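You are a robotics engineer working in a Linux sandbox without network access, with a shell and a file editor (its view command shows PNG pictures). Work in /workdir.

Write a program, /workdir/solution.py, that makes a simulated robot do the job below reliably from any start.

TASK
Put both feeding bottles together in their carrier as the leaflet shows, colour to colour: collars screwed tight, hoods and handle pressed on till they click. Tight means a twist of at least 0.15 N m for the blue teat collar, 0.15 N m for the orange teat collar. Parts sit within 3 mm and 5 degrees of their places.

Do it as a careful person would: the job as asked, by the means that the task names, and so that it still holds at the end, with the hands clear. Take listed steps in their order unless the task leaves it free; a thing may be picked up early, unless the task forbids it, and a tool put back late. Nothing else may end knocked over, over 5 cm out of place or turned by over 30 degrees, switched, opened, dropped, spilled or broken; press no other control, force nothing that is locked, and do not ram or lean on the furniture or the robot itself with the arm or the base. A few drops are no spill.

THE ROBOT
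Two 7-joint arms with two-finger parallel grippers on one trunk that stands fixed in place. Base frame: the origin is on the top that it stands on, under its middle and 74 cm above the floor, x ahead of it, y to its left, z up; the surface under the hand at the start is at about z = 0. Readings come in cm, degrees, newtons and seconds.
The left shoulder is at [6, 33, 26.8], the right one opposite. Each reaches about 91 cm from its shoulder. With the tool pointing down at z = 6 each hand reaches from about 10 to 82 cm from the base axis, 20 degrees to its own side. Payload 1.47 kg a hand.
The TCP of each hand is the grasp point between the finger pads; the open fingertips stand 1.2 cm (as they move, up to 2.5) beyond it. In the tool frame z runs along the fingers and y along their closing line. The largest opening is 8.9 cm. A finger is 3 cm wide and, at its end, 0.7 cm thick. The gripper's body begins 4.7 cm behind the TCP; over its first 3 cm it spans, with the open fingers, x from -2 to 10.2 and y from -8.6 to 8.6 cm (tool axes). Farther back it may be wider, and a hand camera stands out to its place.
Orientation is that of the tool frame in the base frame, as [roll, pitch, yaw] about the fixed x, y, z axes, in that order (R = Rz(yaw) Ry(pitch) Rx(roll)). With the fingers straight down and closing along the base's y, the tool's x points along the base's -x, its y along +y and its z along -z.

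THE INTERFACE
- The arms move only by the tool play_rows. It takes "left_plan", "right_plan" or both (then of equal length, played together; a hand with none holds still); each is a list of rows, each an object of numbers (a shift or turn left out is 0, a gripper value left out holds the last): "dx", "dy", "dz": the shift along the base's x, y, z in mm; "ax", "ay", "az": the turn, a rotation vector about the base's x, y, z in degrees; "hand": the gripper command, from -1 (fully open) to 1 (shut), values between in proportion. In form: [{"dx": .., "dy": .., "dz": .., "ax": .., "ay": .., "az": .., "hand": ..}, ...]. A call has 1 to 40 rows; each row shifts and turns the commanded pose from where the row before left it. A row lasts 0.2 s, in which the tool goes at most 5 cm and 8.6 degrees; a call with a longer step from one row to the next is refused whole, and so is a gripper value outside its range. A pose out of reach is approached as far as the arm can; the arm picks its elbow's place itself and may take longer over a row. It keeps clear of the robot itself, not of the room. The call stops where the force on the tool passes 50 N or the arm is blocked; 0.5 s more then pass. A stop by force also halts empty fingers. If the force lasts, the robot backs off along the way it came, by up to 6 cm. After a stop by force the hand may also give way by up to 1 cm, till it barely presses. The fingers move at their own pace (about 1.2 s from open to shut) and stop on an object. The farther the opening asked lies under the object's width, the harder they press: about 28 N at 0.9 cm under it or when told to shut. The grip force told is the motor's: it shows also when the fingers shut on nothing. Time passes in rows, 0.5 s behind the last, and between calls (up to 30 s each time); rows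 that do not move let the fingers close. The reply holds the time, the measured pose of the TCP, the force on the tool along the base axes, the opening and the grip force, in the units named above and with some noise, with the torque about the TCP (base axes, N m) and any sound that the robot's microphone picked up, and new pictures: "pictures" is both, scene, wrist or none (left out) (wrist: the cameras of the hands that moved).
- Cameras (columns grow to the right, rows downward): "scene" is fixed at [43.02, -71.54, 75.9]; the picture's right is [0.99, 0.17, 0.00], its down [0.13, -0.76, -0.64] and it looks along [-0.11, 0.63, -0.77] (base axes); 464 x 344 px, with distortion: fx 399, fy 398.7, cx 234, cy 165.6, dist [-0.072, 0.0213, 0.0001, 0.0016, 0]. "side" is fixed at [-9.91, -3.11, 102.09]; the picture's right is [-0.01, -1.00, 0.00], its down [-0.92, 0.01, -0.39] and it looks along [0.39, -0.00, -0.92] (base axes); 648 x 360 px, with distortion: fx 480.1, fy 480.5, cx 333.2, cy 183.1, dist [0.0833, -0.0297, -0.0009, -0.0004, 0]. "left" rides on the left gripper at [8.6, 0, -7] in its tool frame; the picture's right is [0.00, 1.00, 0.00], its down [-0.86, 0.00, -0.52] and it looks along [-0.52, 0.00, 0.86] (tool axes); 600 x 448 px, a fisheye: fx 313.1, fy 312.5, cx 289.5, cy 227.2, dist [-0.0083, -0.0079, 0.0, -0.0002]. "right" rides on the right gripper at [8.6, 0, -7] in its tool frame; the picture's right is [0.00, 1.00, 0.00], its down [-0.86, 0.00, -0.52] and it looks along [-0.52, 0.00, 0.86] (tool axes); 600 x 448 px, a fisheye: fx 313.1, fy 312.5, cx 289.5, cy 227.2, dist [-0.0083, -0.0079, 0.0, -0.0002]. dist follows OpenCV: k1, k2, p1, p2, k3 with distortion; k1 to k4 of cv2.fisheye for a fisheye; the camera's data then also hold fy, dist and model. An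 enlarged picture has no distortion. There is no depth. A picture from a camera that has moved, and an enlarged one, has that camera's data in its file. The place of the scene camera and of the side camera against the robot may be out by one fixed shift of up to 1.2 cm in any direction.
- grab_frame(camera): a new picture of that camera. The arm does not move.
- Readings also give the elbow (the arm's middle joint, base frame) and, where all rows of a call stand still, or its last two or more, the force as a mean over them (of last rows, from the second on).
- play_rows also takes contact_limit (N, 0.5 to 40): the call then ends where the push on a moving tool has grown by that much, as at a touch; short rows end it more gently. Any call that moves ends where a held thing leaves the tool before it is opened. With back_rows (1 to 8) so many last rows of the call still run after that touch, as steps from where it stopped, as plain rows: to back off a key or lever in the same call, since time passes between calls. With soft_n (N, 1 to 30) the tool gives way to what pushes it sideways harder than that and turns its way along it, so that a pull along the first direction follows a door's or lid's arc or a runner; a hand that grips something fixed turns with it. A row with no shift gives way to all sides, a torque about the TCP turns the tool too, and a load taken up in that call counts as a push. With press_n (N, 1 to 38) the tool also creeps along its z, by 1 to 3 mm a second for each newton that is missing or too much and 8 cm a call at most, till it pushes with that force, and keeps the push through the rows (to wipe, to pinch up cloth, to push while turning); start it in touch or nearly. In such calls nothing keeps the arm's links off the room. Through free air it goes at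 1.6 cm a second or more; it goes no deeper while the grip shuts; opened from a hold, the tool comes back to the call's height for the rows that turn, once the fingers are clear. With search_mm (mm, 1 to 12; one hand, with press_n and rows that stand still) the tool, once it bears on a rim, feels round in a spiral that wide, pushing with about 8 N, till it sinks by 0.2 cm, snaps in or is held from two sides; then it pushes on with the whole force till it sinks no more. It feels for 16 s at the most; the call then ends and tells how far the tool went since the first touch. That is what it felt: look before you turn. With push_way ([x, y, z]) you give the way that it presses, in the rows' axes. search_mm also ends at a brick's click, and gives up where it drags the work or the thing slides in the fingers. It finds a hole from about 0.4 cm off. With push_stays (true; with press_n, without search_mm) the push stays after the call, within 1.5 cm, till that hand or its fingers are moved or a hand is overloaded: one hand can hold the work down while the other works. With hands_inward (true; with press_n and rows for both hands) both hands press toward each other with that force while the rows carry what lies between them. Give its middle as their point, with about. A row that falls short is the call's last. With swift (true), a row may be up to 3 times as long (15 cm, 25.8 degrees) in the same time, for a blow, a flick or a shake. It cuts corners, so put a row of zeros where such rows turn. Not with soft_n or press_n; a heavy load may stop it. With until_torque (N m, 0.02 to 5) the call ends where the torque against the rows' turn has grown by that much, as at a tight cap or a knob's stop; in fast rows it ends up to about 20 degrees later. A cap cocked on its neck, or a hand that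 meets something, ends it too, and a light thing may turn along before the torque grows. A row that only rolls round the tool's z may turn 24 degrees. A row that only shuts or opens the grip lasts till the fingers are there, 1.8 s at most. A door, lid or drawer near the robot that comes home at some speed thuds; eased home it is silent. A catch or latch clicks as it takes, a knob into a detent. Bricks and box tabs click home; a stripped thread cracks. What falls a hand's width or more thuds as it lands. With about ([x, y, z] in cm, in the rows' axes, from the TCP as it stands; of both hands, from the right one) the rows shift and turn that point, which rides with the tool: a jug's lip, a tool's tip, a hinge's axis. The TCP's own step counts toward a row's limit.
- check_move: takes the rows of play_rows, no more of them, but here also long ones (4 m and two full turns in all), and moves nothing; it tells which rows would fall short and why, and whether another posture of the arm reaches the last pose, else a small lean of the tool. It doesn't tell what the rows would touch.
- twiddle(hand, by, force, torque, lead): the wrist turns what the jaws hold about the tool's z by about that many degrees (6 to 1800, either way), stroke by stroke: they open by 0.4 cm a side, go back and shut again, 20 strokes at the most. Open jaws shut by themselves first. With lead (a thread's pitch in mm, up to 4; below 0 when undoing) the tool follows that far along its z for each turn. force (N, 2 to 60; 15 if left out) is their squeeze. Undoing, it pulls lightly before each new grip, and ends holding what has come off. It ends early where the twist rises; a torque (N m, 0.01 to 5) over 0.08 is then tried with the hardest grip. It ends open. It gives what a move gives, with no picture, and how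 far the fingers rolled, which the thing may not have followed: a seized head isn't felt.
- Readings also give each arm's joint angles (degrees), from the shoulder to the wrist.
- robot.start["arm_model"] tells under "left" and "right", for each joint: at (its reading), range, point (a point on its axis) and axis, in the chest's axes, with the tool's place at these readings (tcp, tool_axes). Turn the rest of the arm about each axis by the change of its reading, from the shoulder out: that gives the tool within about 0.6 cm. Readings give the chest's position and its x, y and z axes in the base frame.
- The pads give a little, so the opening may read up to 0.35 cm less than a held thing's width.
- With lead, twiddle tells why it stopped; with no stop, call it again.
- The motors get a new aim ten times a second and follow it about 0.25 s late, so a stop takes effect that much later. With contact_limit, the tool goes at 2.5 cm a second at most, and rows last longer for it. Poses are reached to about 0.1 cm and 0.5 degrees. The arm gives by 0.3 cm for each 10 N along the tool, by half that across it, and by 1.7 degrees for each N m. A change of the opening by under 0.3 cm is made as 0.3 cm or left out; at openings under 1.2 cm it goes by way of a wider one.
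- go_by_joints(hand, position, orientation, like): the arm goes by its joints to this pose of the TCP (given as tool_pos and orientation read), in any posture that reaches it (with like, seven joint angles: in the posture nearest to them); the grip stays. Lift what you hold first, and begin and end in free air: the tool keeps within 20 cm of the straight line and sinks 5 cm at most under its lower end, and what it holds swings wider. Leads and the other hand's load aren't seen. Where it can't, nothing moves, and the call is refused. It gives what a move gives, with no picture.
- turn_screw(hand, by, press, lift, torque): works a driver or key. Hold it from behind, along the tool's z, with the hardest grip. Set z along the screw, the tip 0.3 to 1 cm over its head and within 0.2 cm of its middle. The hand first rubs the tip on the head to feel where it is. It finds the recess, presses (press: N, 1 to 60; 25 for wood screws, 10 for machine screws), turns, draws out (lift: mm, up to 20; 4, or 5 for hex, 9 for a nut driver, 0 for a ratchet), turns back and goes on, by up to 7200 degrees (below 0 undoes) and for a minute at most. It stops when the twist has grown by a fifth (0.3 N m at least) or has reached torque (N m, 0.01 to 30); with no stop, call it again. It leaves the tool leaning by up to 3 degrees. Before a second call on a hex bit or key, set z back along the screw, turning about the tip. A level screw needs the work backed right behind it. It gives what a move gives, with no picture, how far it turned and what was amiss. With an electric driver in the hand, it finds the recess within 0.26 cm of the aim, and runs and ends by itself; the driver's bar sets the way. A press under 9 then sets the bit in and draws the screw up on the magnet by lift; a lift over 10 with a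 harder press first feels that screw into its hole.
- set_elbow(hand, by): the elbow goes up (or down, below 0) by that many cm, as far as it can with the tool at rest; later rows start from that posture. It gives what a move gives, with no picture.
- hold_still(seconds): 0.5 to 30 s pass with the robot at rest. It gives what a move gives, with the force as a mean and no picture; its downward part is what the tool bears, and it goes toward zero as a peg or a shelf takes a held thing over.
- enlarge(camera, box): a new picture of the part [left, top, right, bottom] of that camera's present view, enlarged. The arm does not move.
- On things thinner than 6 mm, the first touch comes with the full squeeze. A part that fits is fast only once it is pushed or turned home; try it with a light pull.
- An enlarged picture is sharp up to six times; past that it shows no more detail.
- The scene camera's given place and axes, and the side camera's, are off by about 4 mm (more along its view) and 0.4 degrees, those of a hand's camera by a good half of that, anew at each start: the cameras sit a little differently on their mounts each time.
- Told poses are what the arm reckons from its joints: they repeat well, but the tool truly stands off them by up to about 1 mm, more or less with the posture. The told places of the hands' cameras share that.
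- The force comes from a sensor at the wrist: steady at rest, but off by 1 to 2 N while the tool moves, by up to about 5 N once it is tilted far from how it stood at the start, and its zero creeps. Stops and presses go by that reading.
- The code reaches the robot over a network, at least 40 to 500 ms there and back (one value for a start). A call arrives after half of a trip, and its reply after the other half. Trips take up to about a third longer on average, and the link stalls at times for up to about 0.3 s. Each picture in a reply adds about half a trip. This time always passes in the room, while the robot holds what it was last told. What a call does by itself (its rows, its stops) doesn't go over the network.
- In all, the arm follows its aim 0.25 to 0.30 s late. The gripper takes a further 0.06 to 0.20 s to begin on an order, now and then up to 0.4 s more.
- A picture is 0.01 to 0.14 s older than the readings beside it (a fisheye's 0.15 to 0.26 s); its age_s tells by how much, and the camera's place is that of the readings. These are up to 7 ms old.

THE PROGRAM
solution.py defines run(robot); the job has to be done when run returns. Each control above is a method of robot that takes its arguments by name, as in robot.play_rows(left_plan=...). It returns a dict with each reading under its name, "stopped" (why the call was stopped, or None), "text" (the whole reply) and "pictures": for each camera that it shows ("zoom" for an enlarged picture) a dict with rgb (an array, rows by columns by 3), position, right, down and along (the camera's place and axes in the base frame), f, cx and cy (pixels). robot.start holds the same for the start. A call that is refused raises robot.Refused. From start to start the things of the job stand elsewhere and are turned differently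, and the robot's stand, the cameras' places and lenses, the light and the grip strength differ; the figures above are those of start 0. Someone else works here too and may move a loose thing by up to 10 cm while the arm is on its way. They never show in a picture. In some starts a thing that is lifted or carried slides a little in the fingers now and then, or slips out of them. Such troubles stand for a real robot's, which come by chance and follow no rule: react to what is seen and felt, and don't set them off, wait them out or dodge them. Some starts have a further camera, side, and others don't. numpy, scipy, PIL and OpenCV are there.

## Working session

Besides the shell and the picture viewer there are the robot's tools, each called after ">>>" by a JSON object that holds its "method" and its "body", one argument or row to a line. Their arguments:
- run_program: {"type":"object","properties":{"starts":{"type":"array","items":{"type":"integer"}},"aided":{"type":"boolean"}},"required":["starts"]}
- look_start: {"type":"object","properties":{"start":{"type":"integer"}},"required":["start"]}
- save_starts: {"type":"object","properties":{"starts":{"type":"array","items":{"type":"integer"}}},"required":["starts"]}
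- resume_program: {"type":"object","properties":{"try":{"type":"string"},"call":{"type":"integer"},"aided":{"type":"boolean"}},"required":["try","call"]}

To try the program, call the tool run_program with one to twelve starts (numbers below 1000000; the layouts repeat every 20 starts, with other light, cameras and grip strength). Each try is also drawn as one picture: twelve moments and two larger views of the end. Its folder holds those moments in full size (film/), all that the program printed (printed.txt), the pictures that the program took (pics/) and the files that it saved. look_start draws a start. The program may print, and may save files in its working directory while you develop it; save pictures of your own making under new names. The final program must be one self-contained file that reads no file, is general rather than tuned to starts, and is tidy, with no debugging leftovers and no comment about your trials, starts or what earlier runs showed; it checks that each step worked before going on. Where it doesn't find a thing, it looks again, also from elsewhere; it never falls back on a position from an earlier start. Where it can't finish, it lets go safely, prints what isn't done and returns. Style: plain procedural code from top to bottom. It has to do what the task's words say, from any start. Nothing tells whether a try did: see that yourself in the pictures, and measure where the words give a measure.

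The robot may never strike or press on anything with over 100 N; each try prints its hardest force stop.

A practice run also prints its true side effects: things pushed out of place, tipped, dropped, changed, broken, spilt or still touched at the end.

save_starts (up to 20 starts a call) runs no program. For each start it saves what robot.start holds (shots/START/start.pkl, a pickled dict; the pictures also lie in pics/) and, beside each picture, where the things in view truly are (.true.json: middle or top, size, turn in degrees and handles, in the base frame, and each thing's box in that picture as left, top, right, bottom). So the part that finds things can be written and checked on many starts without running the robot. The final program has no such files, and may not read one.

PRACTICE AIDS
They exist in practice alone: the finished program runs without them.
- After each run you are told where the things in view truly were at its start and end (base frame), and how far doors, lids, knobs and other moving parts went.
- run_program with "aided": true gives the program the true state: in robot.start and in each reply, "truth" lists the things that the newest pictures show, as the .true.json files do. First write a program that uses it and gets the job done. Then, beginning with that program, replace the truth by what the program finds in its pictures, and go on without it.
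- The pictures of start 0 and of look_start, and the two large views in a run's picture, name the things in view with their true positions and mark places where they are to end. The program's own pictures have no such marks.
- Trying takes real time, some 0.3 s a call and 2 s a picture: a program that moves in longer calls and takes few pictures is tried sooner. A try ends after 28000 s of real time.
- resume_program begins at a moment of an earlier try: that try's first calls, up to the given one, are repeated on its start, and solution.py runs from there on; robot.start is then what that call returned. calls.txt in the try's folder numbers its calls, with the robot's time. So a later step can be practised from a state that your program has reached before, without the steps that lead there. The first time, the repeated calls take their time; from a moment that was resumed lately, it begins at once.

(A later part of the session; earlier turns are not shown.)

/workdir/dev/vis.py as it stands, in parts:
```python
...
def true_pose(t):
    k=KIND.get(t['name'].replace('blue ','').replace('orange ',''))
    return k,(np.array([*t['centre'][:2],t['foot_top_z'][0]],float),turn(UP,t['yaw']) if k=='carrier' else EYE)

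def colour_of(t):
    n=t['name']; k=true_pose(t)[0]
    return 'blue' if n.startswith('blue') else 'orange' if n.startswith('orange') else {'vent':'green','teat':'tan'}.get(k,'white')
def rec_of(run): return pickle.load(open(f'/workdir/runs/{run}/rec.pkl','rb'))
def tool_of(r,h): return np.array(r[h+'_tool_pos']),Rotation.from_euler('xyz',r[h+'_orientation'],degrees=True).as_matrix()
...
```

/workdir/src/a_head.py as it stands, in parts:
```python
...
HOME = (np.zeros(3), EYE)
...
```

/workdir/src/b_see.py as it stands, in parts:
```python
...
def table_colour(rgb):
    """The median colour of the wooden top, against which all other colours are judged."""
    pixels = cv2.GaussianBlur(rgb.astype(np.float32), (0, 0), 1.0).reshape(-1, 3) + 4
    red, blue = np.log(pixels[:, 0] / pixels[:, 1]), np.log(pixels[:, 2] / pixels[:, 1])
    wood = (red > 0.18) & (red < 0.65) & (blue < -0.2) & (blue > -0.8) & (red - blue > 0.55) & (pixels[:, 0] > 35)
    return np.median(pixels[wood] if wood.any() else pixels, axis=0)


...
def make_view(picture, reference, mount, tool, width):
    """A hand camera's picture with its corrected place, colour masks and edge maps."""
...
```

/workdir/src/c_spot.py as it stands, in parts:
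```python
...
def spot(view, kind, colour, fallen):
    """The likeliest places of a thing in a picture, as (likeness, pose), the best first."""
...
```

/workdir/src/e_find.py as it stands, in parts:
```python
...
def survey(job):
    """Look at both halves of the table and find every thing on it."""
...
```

View /workdir/tmp/m.png

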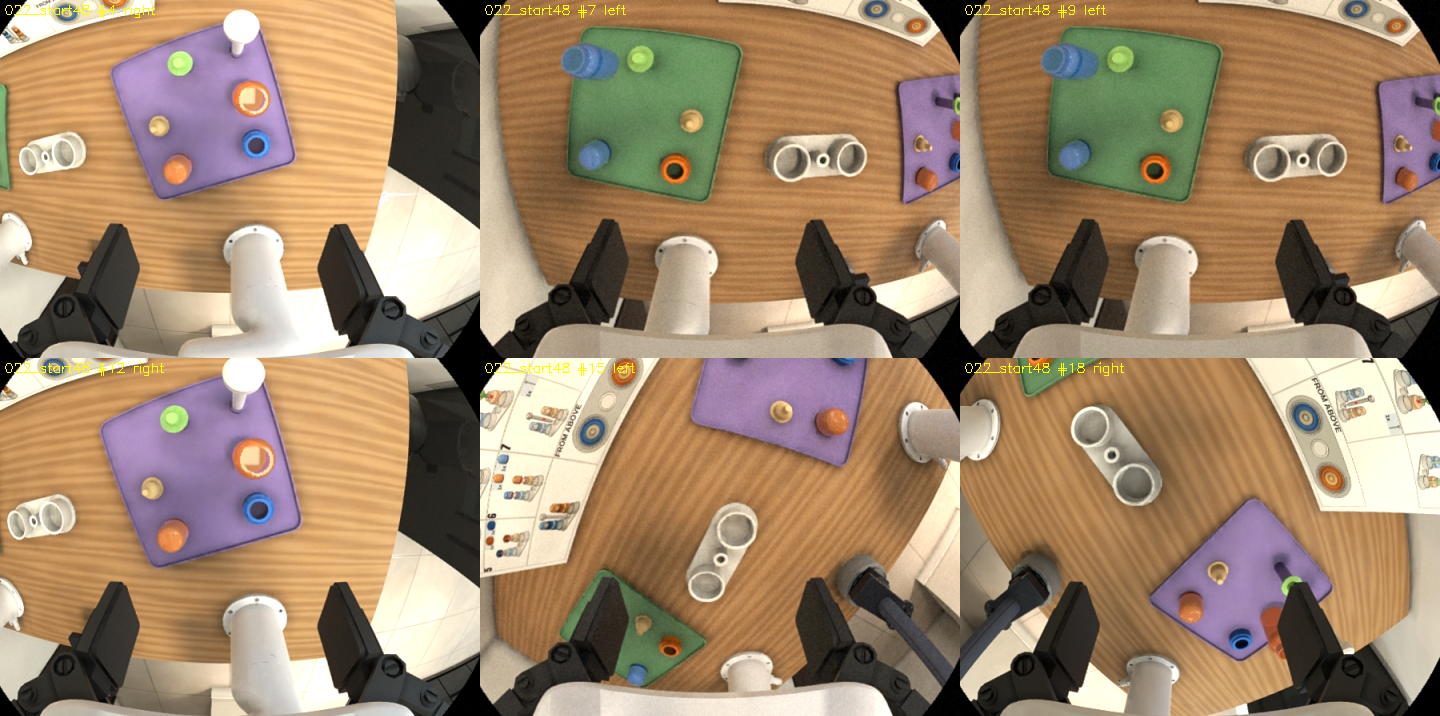

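```bash
cd /workdir; cat > tmp/sv.py <<'E'
import sys; sys.path.insert(0,'/workdir/dev')
from vis import *
import os
# cache the two survey views of every aided run
for d in sorted(glob.glob('/workdir/runs/0[12]*_start*')):
    run=os.path.basename(d)
    if run<'018' or os.path.exists(f'{d}/survey.pkl') or not os.path.exists(f'{d}/rec.pkl'): continue
    R=rec_of(run); out=[]
    for n,(name,k,r) in enumerate(R):
        if name!='start' and isinstance(r,dict) and r.get('pictures') and len(out)<2:
            h=[h for h in r['pictures']][0]; out.append((h,r['pictures'][h],tool_of(r,h),r[h+'_grip_width'],r.get('truth')))
    pickle.dump(out,open(f'{d}/survey.pkl','wb'))
E
python3 tmp/sv.py; cat > tmp/sv2.py <<'E'
import sys; sys.path.insert(0,'/workdir/dev')
from vis import *
from collections import defaultdict
from multiprocessing import Pool
def views(run):
    out=[]
    for h,p,tool,w,truth in pickle.load(open(f'/workdir/runs/{run}/survey.pkl','rb')):
        v=make_view(p,table_colour(p['rgb']),HOME,tool,w); v.update(p=p,truth=truth,hand=h); out.append(v)
    return out
def one(run):
    V=views(run); T={}
    for v in V:
        for t in v['truth']:
            k,pose=true_pose(t)
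            if k: T[k,colour_of(t),pose[0][1]>0 if k in('vent','teat') else 0]=pose
    res=[]
    for kind,colour in sorted({k[:2] for k in T}):
        c=[(s-0.005*np.linalg.norm((p[0]-v['eye'])[:2]),p,v) for v in V for s,p in spot(v,kind,colour,False)]
        true=[p for k,p in T.items() if k[:2]==(kind,colour)]
        same=[p for k,p in T.items() if k[1]==colour]
        false=max([s for s,p,v in c if all(np.linalg.norm((p[0]-q[0])[:2])>3.6 for q in same)]+[0])
        for q in true:
            res.append((kind,colour,max([s for s,p,v in c if np.linalg.norm((p[0]-q[0])[:2])<1.5]+[0]),false,run))
    return res
if __name__=='__main__':
    runs=[f.split('/')[-2] for f in sorted(glob.glob('/workdir/runs/*/survey.pkl'))]
    A=defaultdict(list)
    for res in Pool(2).map(one,runs):
        for k,c,s,f,run in res: A[k,c].append((s,f,run))
    for k,v in sorted(A.items()):
        v.sort(); print(k,len(v),'true low:',' '.join('%.2f(%s)'%(s,r[1:3]+r[9:]) for s,f,r in v[:5]),'med %.2f'%v[len(v)//2][0],'false high:',' '.join('%.2f'%f for f in sorted([x[1] for x in v])[-3:]))
E
OMP_NUM_THREADS=1 timeout 500 python3 tmp/sv2.py
```

```text
('bottle', 'blue') 42 true low: 0.75(183) 0.78(2243) 0.80(2123) 0.80(1912) 0.80(2248) med 0.87 false high: 0.30 0.31 0.33
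('bottle', 'orange') 42 true low: 0.00(198) 0.00(2248) 0.72(2246) 0.73(1912) 0.74(2126) med 0.81 false high: 0.27 0.28 0.30
('carrier', 'white') 42 true low: 0.79(2244) 0.80(2118) 0.80(2253) 0.81(1914) 0.81(180) med 0.85 false high: 0.36 0.36 0.36
('collar', 'blue') 42 true low: 0.78(2247) 0.79(2135) 0.80(197) 0.80(199) 0.81(185) med 0.83 false high: 0.46 0.47 0.47
('collar', 'orange') 42 true low: 0.67(1910) 0.72(1915) 0.75(2253) 0.75(2249) 0.76(2123) med 0.81 false high: 0.47 0.50 0.51
('handle', 'white') 42 true low: 0.00(2135) 0.00(2248) 0.62(2242) 0.66(2121) 0.68(2132) med 0.78 false high: 0.56 0.59 0.61
('hood', 'blue') 42 true low: 0.70(2243) 0.70(2241) 0.74(2121) 0.75(191) 0.77(197) med 0.85 false high: 0.45 0.45 0.48
('hood', 'orange') 42 true low: 0.75(2255) 0.75(2133) 0.76(2247) 0.76(2137) 0.76(2125) med 0.81 false high: 0.46 0.46 0.50
('teat', 'tan') 84 true low: 0.79(197) 0.79(2243) 0.79(2247) 0.79(2135) 0.79(2123) med 0.85 false high: 0.35 0.35 0.35
('vent', 'green') 84 true low: 0.72(2123) 0.72(2243) 0.73(183) 0.84(198) 0.84(2248) med 0.90 false high: 0.00 0.00 0.00
```

```bash
cd /workdir && wc -l src/*.py && cat src/a_head.py src/b_see.py
```

```text
   67 src/a_head.py
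  325 src/b_see.py
  158 src/c_spot.py
  249 src/d_arm.py
  184 src/e_find.py
  444 src/f_work.py
 1427 total
"""Assemble two feeding bottles in their carrier, in the order of the leaflet.

Lengths are in cm and angles in degrees. A pose is a pair (position, rotation matrix) in the base
frame; a part's pose has its origin in the middle of its foot and its z along its axis. A hand's
azimuth is the side that its camera is on, and its lean the tilt about its closing line.
"""
from types import SimpleNamespace

import cv2
import numpy as np
from scipy.spatial.transform import Rotation

UP = np.array([0.0, 0.0, 1.0])
EYE = np.eye(3)
HOME = (np.zeros(3), EYE)
SIDES = {"left": 1, "right": -1}
OTHER = {"left": "right", "right": "left"}
AZIMUTHS = np.arange(0, 360, 10)
FULL_OPENING = 8.88

# Outlines (radius, height) of the round parts, going up on the outside and down on the inside.
# A third number marks a corner that shows as a line in a picture.
OUTLINES = {
    "bottle": [(0, 0), (2.27, 0), (2.58, 0.4), (2.58, 6.75), (2.62, 6.76), (2.62, 7.87), (2.55, 7.9), (2.3, 8.65),
               (1.83, 9.15), (1.83, 10.6, 1), (1.5, 10.6, 1), (1.5, 9.2), (0, 9.2)],
    "vent": [(0, 0), (0.45, 0), (0.6, 0.3), (0.6, 5.2), (1.07, 5.2), (1.44, 5.7), (1.44, 6.2), (1.8, 6.2, 1),
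             (1.8, 6.4, 1), (0.9, 6.4), (0.9, 7.5), (0.7, 7.8, 1), (0, 7.8)],
    "teat": [(0, 1.7), (1.0, 1.7), (1.0, 0, 1), (1.8, 0, 1), (1.8, 0.3, 1), (1.35, 0.3), (1.35, 1.7), (1.12, 2.22),
             (0.66, 2.73), (0.52, 3.2), (0.59, 3.7), (0.45, 4.05), (0, 4.1)],
    "collar": [(1.41, 1.9), (1.9, 1.9), (1.9, 0, 1), (2.38, 0, 1), (2.38, 1.8, 1), (1.95, 1.8), (1.95, 2.25),
               (1.8, 2.4), (1.41, 2.4, 1), (1.41, 1.9)],
    "hood": [(0, 0), (2.26, 0), (2.26, 2.9), (2.05, 4.1), (1.4, 4.62), (0, 4.7)],
    "handle": [(0, 0), (0.45, 0), (0.6, 0.3), (0.6, 1.6), (0.8, 1.6), (0.8, 15.6), (1.7, 16.4, 1), (1.7, 17.8, 1),
               (1.3, 18.2, 1), (0, 18.2)],
    "socket": [(3.1, 0.5), (3.1, 3.4, 1), (2.85, 3.4), (2.65, 3.2, 1), (2.65, 0.5)],
    "boss": [(1.2, 0.5), (1.2, 3.0, 1), (0.8, 3.0), (0.6, 2.82, 1), (0.6, 0.5)],
    "sleeve": [(0, 0), (1.05, 0), (1.05, 5.5), (0, 5.5)],
    "stand": [(0, 0), (1.2, 0), (1.2, 1.8), (0, 1.8)],
}
SOCKET_OFFSET = 5.6
PLATE_RADIUS = 3.79
PLATE_TOP = 0.45
TRAY_TOP = 0.4

# Parts that stand in a holder on their tray: the holder, and the height of their foot in it.
HOLDERS = {"vent": ("sleeve", 0.7), "handle": ("stand", 0.6)}
# The angle between a part's axis and the vertical when it lies on its side.
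LYING = {"bottle": 90, "vent": 79, "teat": 109, "collar": 90, "hood": 90, "handle": 86}
# The height of a part's foot in the finished set.
SEATS = {"bottle": 0.5, "vent": 4.9, "teat": 11.3, "collar": 9.9, "hood": 11.7, "handle": 1.4}
# How a part is taken: the height of the grip on its axis, its width there, how far the fingers
# reach below that height, and how much they squeeze.
GRIPS = {"bottle": (7.0, 5.2, 1.4, 0.9), "vent": (7.2, 1.8, 0.6, 0.9), "teat": (1.1, 2.64, 0.6, 0.5),
         "collar": (1.0, 4.75, 0.6, 0.9), "hood": (2.4, 4.5, 0.9, 0.45), "handle": (17.2, 3.4, 0.7, 0.9)}
# For a part's foot on its way in: the top of what it goes over or into, the height at which it
# first comes to rest, and the height under which it counts as entered.
ENTRIES = {"bottle": (3.4, 0.5, 1.0), "vent": (11.1, 4.9, 5.3), "teat": (12.7, 11.3, 11.7),
           "collar": (15.4, 10.5, 11.1), "hood": (15.4, 11.7, 12.35), "handle": (3.0, 1.5, 2.0)}
# Parts that change their shape in the grip.
SOFT = ("teat", "hood")
TIGHT_TORQUE = 0.4
# The robot's own mast and arm bases, as posts (x, y, top, radius).
ROBOT_POSTS = [(2, 0, 14, 6.5), (-2, 0, 90, 4), (6, 33, 32, 5.5), (6, -33, 32, 5.5)]


class Unfinished(Exception):
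    """A step could not be done."""


# ---------------------------------------------------------------- geometry

def unit(v):
    return v / (np.linalg.norm(v, axis=-1, keepdims=True) + 1e-12)


def wrap(degrees):
    return (degrees + 180) % 360 - 180


def heading(v):
    return np.degrees(np.arctan2(v[..., 1], v[..., 0]))


def turn(axis, degrees):
    return Rotation.from_rotvec(unit(np.asarray(axis, float)) * degrees, degrees=True).as_matrix()


def frame_along(axis):
    """The least rotation that takes the vertical to this axis."""
    swing = np.cross(UP, axis)
    return turn(swing if swing.any() else EYE[0], np.degrees(np.arctan2(np.linalg.norm(swing), axis[2])))


def lean_of(pose):
    return float(np.degrees(np.arccos(np.clip(pose[1][2, 2], -1, 1))))


def upright(x, y, z):
    return np.array([x, y, z], float), EYE


def compose(a, b):
    return a[0] + a[1] @ b[0], a[1] @ b[1]


def inverse(a):
    return -a[1].T @ a[0], a[1].T


def on_axis(pose, height):
    return pose[0] + pose[1][:, 2] * height


def make_shape(outline):
    corners = np.array([c[:2] for c in outline], float)
    radius, height = corners.max(axis=0)
    solid = np.zeros((int(height * 50) + 3, int(radius * 50) + 8), np.uint8)
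    cv2.fillPoly(solid, [np.round(corners * 50 + (0, 1)).astype(np.int32)], 1)
    return {"corners": corners, "sharp": [len(c) > 2 for c in outline], "radius": radius, "height": height,
            "solid": cv2.erode(solid, np.ones((3, 3), np.uint8)) > 0}


SHAPES = {name: make_shape(outline) for name, outline in OUTLINES.items()}


def model_of(kind):
    """The bodies that a thing is made of, as (kind, pose in the thing's frame)."""
    if kind != "carrier":
        return [(kind, HOME)]
    return [("plate", HOME), ("boss", HOME)] + [("socket", upright(s * SOCKET_OFFSET, 0, 0)) for s in (-1, 1)]


def bodies_at(model, pose):
    return [(kind, compose(pose, place)) for kind, place in model]


def finger_reach(width):
    """How far the fingertips stand beyond the TCP at this opening."""
    return float(np.sqrt(5.5 ** 2 - ((width - 1.8) / 2) ** 2) - 3.0)


# ---------------------------------------------------------------- pictures

def project(view, points):
    local = (points - view["eye"]) @ view["axes"]
    across = np.hypot(local[..., 0], local[..., 1]) + 1e-9
    angle = np.arctan2(across, local[..., 2])
    k, a2 = view["dist"], angle ** 2
    scale = angle * (1 + a2 * (k[0] + a2 * (k[1] + a2 * (k[2] + a2 * k[3])))) / across
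    return local[..., :2] * scale[..., None] * view["focal"] + view["centre"]


def rays_through(view, pixels):
    flat = (pixels - view["centre"]) / view["focal"]
    bent = np.linalg.norm(flat, axis=-1, keepdims=True)
    angle = bent / (1 + view["dist"][0] * bent ** 2 + view["dist"][1] * bent ** 4)
    return np.concatenate([unit(flat) * np.sin(angle), np.cos(angle)], axis=-1) @ view["axes"].T


def sample(image, pixels):
    """Bilinear values of an image at these pixels; zero outside of it."""
    flat = pixels.reshape(-1, 2).astype(np.float32)
    grid = np.pad(flat, ((0, -len(flat) % 512), (0, 0))).reshape(-1, 512, 2)
    values = cv2.remap(image, grid, None, cv2.INTER_LINEAR) if len(flat) else np.zeros((0,) + image.shape[2:])
    return values.reshape((-1,) + image.shape[2:])[:len(flat)].reshape(pixels.shape[:-1] + image.shape[2:])


def table_colour(rgb):
    """The median colour of the wooden top, against which all other colours are judged."""
    pixels = cv2.GaussianBlur(rgb.astype(np.float32), (0, 0), 1.0).reshape(-1, 3) + 4
    red, blue = np.log(pixels[:, 0] / pixels[:, 1]), np.log(pixels[:, 2] / pixels[:, 1])
    wood = (red > 0.18) & (red < 0.65) & (blue < -0.2) & (blue > -0.8) & (red - blue > 0.55) & (pixels[:, 0] > 35)
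    return np.median(pixels[wood] if wood.any() else pixels, axis=0)


def colour_masks(relative):
    soft = cv2.GaussianBlur(relative, (0, 0), 0.9)
    u, v = np.log(soft[..., 0] / soft[..., 1]), np.log(soft[..., 2] / soft[..., 1])
    masks = {
        "white": np.hypot(u + 0.23, v - 0.31) < 0.13,
        "green": (u < -0.38) & (v < -0.07),
        "tan": (u > -0.24) & (u < -0.045) & (np.abs(v) < 0.14),
        "orange": u > 0.1,
        "blue": (v > 0.4) & (u < -0.3) & (v - u > 0.85),
        "tray": (np.hypot(u + 0.63, v - 0.05) < 0.11) | (np.hypot(u + 0.12, v - 0.7) < 0.12),
        "wood": (np.abs(u) < 0.08) & (np.abs(v) < 0.16),
    }
    return {name: (mask & (soft.max(axis=2) > 0.3)).astype(np.float32) for name, mask in masks.items()}


def make_view(picture, reference, mount, tool, width):
    """A hand camera's picture with its corrected place, colour masks and edge maps."""
    axes = np.array([picture["right"], picture["down"], picture["along"]], float).T
    relative = ((picture["rgb"].astype(np.float32) + 4) / reference).astype(np.float32)
    mix = np.array([[0.35, 0.4, 0.25], [1.2, -1.2, 0], [0, -0.7, 0.7]], np.float32)
    tones = cv2.GaussianBlur(relative @ mix.T, (0, 0), 0.6)
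    gx, gy = (cv2.Sobel(tones, -1, *d, scale=0.125) for d in ((1, 0), (0, 1)))
    xx, yy, xy = (cv2.GaussianBlur((a * b).sum(axis=2), (0, 0), 1.0) for a, b in ((gx, gx), (gy, gy), (gx, gy)))
    eye, axes = compose((np.array(picture["position"], float), axes), mount)
    return {"eye": eye, "axes": axes, "dist": picture["dist"],
            "focal": np.array([picture["f"], picture["fy"]]), "centre": np.array([picture["cx"], picture["cy"]]),
            "tones": tones, "grain": np.dstack([xx - yy, 2 * xy]) / (xx + yy + np.float32(0.004))[..., None],
            "masks": colour_masks(relative), "tool": tool, "width": width}


def lathe_edges(kind, pose, eye):
    """Points and tangents of the outline and the sharp corners that a round body turns to the eye."""
    shape = SHAPES[kind]
    corners = shape["corners"]
    local = pose[1].T @ (eye - pose[0])
    distance, bearing = np.hypot(local[0], local[1]) + 1e-6, np.arctan2(local[1], local[0])
    spacing = max(0.12, np.linalg.norm(local - UP * shape["height"] / 2) / 110)
    runs = np.diff(corners, axis=0)
    normals = unit(np.c_[runs[:, 1], -runs[:, 0]])
    offsets = normals[:, 1] * (local[2] - corners[:-1, 1]) - normals[:, 0] * corners[:-1, 0]
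    radii, heights, angles, slopes = [], [], [], []
    for i, run in enumerate(runs):
        if normals[i, 0] * distance > abs(offsets[i]):
            count = int(np.linalg.norm(run) / spacing)
            along = corners[i] + run * (np.arange(count)[:, None] + 0.5) / max(count, 1)
            for side in (-1, 1):
                radii.append(along[:, 0])
                heights.append(along[:, 1])
                angles.append(np.full(count, side * np.arccos(-offsets[i] / (normals[i, 0] * distance))))
                slopes.append(np.tile([run[0], 0, run[1]], (count, 1)))
        if i and runs[i - 1, 0] * run[1] > runs[i - 1, 1] * run[0]:
            around = np.arange(0, 2 * np.pi, spacing / corners[i, 0])
            before, after = (normals[j, 0] * distance * np.cos(around) + offsets[j] > 0 for j in (i - 1, i))
            around = around[(before | after) if shape["sharp"][i] else (before != after)]
            radii.append(np.full(len(around), corners[i, 0]))
            heights.append(np.full(len(around), corners[i, 1]))
            angles.append(around)
            slopes.append(np.tile([0, 1, 0], (len(around), 1)))
    radii, heights, angles, slopes = (np.concatenate(a) for a in (radii, heights, angles, slopes))
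    c, s = np.cos(angles + bearing), np.sin(angles + bearing)
    tangents = np.c_[slopes[:, 0] * c - slopes[:, 1] * s, slopes[:, 0] * s + slopes[:, 1] * c, slopes[:, 2]]
    return pose[0] + np.c_[radii * c, radii * s, heights] @ pose[1].T, unit(tangents) @ pose[1].T


def plate_edges(pose, eye):
    """Points and tangents of the outline of the carrier's foot plate."""
    around = np.linspace(0, 2 * np.pi, 80, endpoint=False) + 0.04
    along = np.linspace(-SOCKET_OFFSET, SOCKET_OFFSET, 36)
    outward = np.r_[np.c_[np.cos(around), np.sin(around)], [(0, 1)] * 36, [(0, -1)] * 36]
    spine = np.r_[np.sign(np.cos(around)) * SOCKET_OFFSET, along, along]
    flat = outward * PLATE_RADIUS + np.c_[spine, 0 * spine]
    facing = np.sum(outward * ((pose[1].T @ (eye - pose[0]))[:2] - flat), axis=1) > 0
    points = np.c_[flat, np.where(facing, 0, PLATE_TOP)]
    return pose[0] + points @ pose[1].T, np.c_[-outward[:, 1], outward[:, 0], 0 * spine] @ pose[1].T


def in_sight(view, points, bodies):
    """Which points lie in the picture and behind neither these bodies nor the camera's own gripper."""
    pixels = project(view, points)
    seen = np.all((pixels > 5) & (pixels < np.array(view["tones"].shape[1::-1]) - 6), axis=1)
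    seen &= np.linalg.norm((pixels - view["centre"]) / view["focal"], axis=1) < 1.0
    rays = unit(view["eye"] - points)
    for kind, pose in bodies:
        shape = SHAPES[kind]
        size = np.hypot(shape["radius"], shape["height"] / 2)
        start, way = (points - pose[0]) @ pose[1], rays @ pose[1]
        nearest = np.sum((UP * shape["height"] / 2 - start) * way, axis=1)
        near = np.linalg.norm(start + way * nearest[:, None] - UP * shape["height"] / 2, axis=1) < size
        steps = nearest[near, None] + np.arange(-size, size, 0.13)
        path = start[near, None] + way[near, None] * steps[..., None]
        row = np.clip(np.round(path[..., 2] * 50 + 1).astype(int), 0, shape["solid"].shape[0] - 1)
        column = np.clip(np.round(np.hypot(path[..., 0], path[..., 1]) * 50).astype(int), 0, shape["solid"].shape[1] - 1)
        seen[near] &= ~np.any(shape["solid"][row, column] & (steps > 0.1), axis=1)
    tool = view["tool"]
    eye, local = tool[1].T @ (view["eye"] - tool[0]), (points - tool[0]) @ tool[1]
    half, reach = view["width"] / 2, finger_reach(view["width"])
    for x in (1.6, 0.8, 0.0, -0.8, -1.6):
        share = (eye[0] - x) / np.maximum(eye[0] - local[:, 0], 1e-6)
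        y, z = np.abs(eye[1] + share * (local[:, 1] - eye[1])), eye[2] + share * (local[:, 2] - eye[2])
        finger = (y > half - 0.03) & (y < half + 1.4) & (z < reach + 0.1)
        links = (z < reach - 3.8) & (y > half - 1.5)
        seen &= ~((share < 1) & (finger | links | (z < -3.6)))
    return seen


def model_edges(view, model, pose, others):
    """The edge points of a model that the camera can see, with their tangents."""
    bodies = bodies_at(model, pose)
    edges = [lathe_edges(k, p, view["eye"]) if k in SHAPES else plate_edges(p, view["eye"]) for k, p in bodies]
    points, tangents = (np.concatenate(a) for a in zip(*edges))
    seen = in_sight(view, points, [body for body in bodies + list(others) if body[0] in SHAPES])
    return points[seen], tangents[seen]


def pixel_normals(view, points, tangents):
    pixels = project(view, points)
    along = unit(project(view, points + 0.01 * tangents) - pixels)
    return pixels, np.c_[-along[:, 1], along[:, 0]]


def measure_edges(view, points, tangents, reach):
    """For each model point: the pixels to the picture's edge along its normal, whether there is one,
    and how that distance changes as the point moves."""
    pixels, normals = pixel_normals(view, points, tangents)
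    steps = np.arange(-reach - 1, reach + 1.01, 0.5)
    line = pixels[:, None] + normals[:, None] * steps[:, None]
    along = np.c_[normals[:, 1], -normals[:, 0]][:, None]
    tones = sum(sample(view["tones"], line + along * s) for s in (-1.2, 0, 1.2)) / 3
    slope = np.linalg.norm(tones[:, 2:] - tones[:, :-2], axis=2)
    before, middle, after = slope[:, :-2], slope[:, 1:-1], slope[:, 2:]
    peaks = (middle >= before) & (middle > after) & (middle > 0.035)
    worth = peaks * middle / (middle + 0.15) * np.exp(-(steps[2:-2] / reach) ** 2)
    best = np.arange(len(points)), worth.argmax(axis=1)
    bend = np.minimum(before[best] - 2 * middle[best] + after[best], -1e-6)
    gaps = steps[2:-2][best[1]] + 0.25 * np.clip((before[best] - after[best]) / bend, -1, 1)
    gains = np.stack([np.sum((project(view, points + 0.01 * d) - pixels) * normals, axis=1) * 100 for d in EYE], axis=1)
    return gaps, worth[best] > 0, gains


def motion_rows(points, gains, pivot, basis):
    """How the edge distances change with a shift along, and a turn (radians) about, the basis's axes."""
    return np.c_[gains @ basis, np.cross(points - pivot, gains) @ basis]


def moved(pose, step, pivot, basis):
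    spin = Rotation.from_rotvec(basis @ step[3:]).as_matrix()
    return pivot + spin @ (pose[0] - pivot) + basis @ step[:3], spin @ pose[1]


def robust_step(rows, gaps, found, spread, so_far, scale):
    """A least squares step that discounts stray edges and is held toward where the fit began."""
    step = np.zeros(len(spread))
    for _ in range(5):
        weighted = rows.T * (found / (1 + ((gaps - rows @ step) / scale) ** 2))
        step = np.linalg.solve(weighted @ rows + np.diag(spread ** -2.0), weighted @ gaps - so_far / spread ** 2)
    return step


def fit_pose(view, model, pose, spread, others=(), basis=EYE, pivot=None, reaches=(4, 3, 2, 2)):
    """Draw a pose onto the picture's edges. spread tells how free its three shifts and turns are.
    Returns the pose and the share of its edge points that lie on an edge."""
    spread = np.maximum(np.r_[spread[:3], np.radians(spread[3:])], 1e-5)
    pivot = pose[0] if pivot is None else pivot
    total, support = np.zeros(6), 0.0
    for reach in reaches:
        points, tangents = model_edges(view, model, pose, others)
        if len(points) < 15:
            return pose, 0.0
        gaps, found, gains = measure_edges(view, points, tangents, reach)
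        rows = motion_rows(points, gains, pivot, basis)
        step = robust_step(rows, gaps, found, spread, total, reach / 3)
        support = float(np.mean(found & (np.abs(gaps - rows @ step) < 1.0)))
        pose, pivot, total = moved(pose, step, pivot, basis), pivot + basis @ step[:3], total + step
    return pose, support


def slide_onto_edges(view, model, pose, shifts, others=()):
    """The pose under that one of the shifts which lays its outline best along the picture's edges."""
    points, tangents = model_edges(view, model, pose, others)
    if len(points) < 15:
        return pose, 0.0
    pick = slice(None, None, len(points) // 120 + 1)
    normals = pixel_normals(view, points[pick], tangents[pick])[1]
    doubled = np.c_[normals[:, 0] ** 2 - normals[:, 1] ** 2, 2 * normals[:, 0] * normals[:, 1]]
    scores = np.sum(sample(view["grain"], project(view, points[pick] + shifts[:, None])) * doubled, axis=2).mean(axis=1)
    return (pose[0] + shifts[scores.argmax()], pose[1]), float(scores.max())


def shift_grid(reach, spacing, first=EYE[0], second=EYE[1]):
    steps = np.arange(-reach, reach + 1e-6, spacing)
    return (steps[:, None, None] * first + steps[None, :, None] * second).reshape(-1, 3)


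def fit_mount(views, carrier):
    """How a hand's camera truly sits on its mount, from several views of the carrier.
    Returns that correction, the carrier's pose and the least share of edges that agree in a view."""
    model, mount, total = model_of("carrier"), HOME, np.zeros(9)
    spread = np.r_[[0.3] * 3, [0.006] * 3, 2, 2, 0.2]
    for _ in range(3):
        rows, gaps, found = [], [], []
        for view in views:
            eye, axes = compose((view["eye"], view["axes"]), mount)
            view = dict(view, eye=eye, axes=axes)
            alone = slide_onto_edges(view, model, carrier, shift_grid(1.2, 0.08))[0]
            alone = fit_pose(view, model, alone, [0.5, 0.5, 0.5, 1, 1, 3])[0]
            points, tangents = model_edges(view, model, alone, [])
            gap, hit, gains = measure_edges(view, points, tangents, 2)
            shared = carrier[0] + (points - alone[0]) @ alone[1] @ carrier[1].T
            rows.append(np.c_[-motion_rows(points, gains, eye, axes),
                              motion_rows(points, gains, carrier[0], EYE)[:, [0, 1, 5]]])
            gaps.append(gap + np.sum(gains * (points - shared), axis=1))
            found.append(hit)
        step = robust_step(np.vstack(rows), np.concatenate(gaps), np.concatenate(found), spread, total, 0.8)
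        mount = compose(mount, (step[:3], Rotation.from_rotvec(step[3:6]).as_matrix()))
        carrier, total = moved(carrier, np.r_[step[6:8], 0, 0, 0, step[8]], carrier[0], EYE), total + step
    agree = [np.sum(f & (np.abs(g - r @ step) < 1.2)) / max(len(f), 100) for r, g, f in zip(rows, gaps, found)]
    return mount, carrier, min(agree)
```

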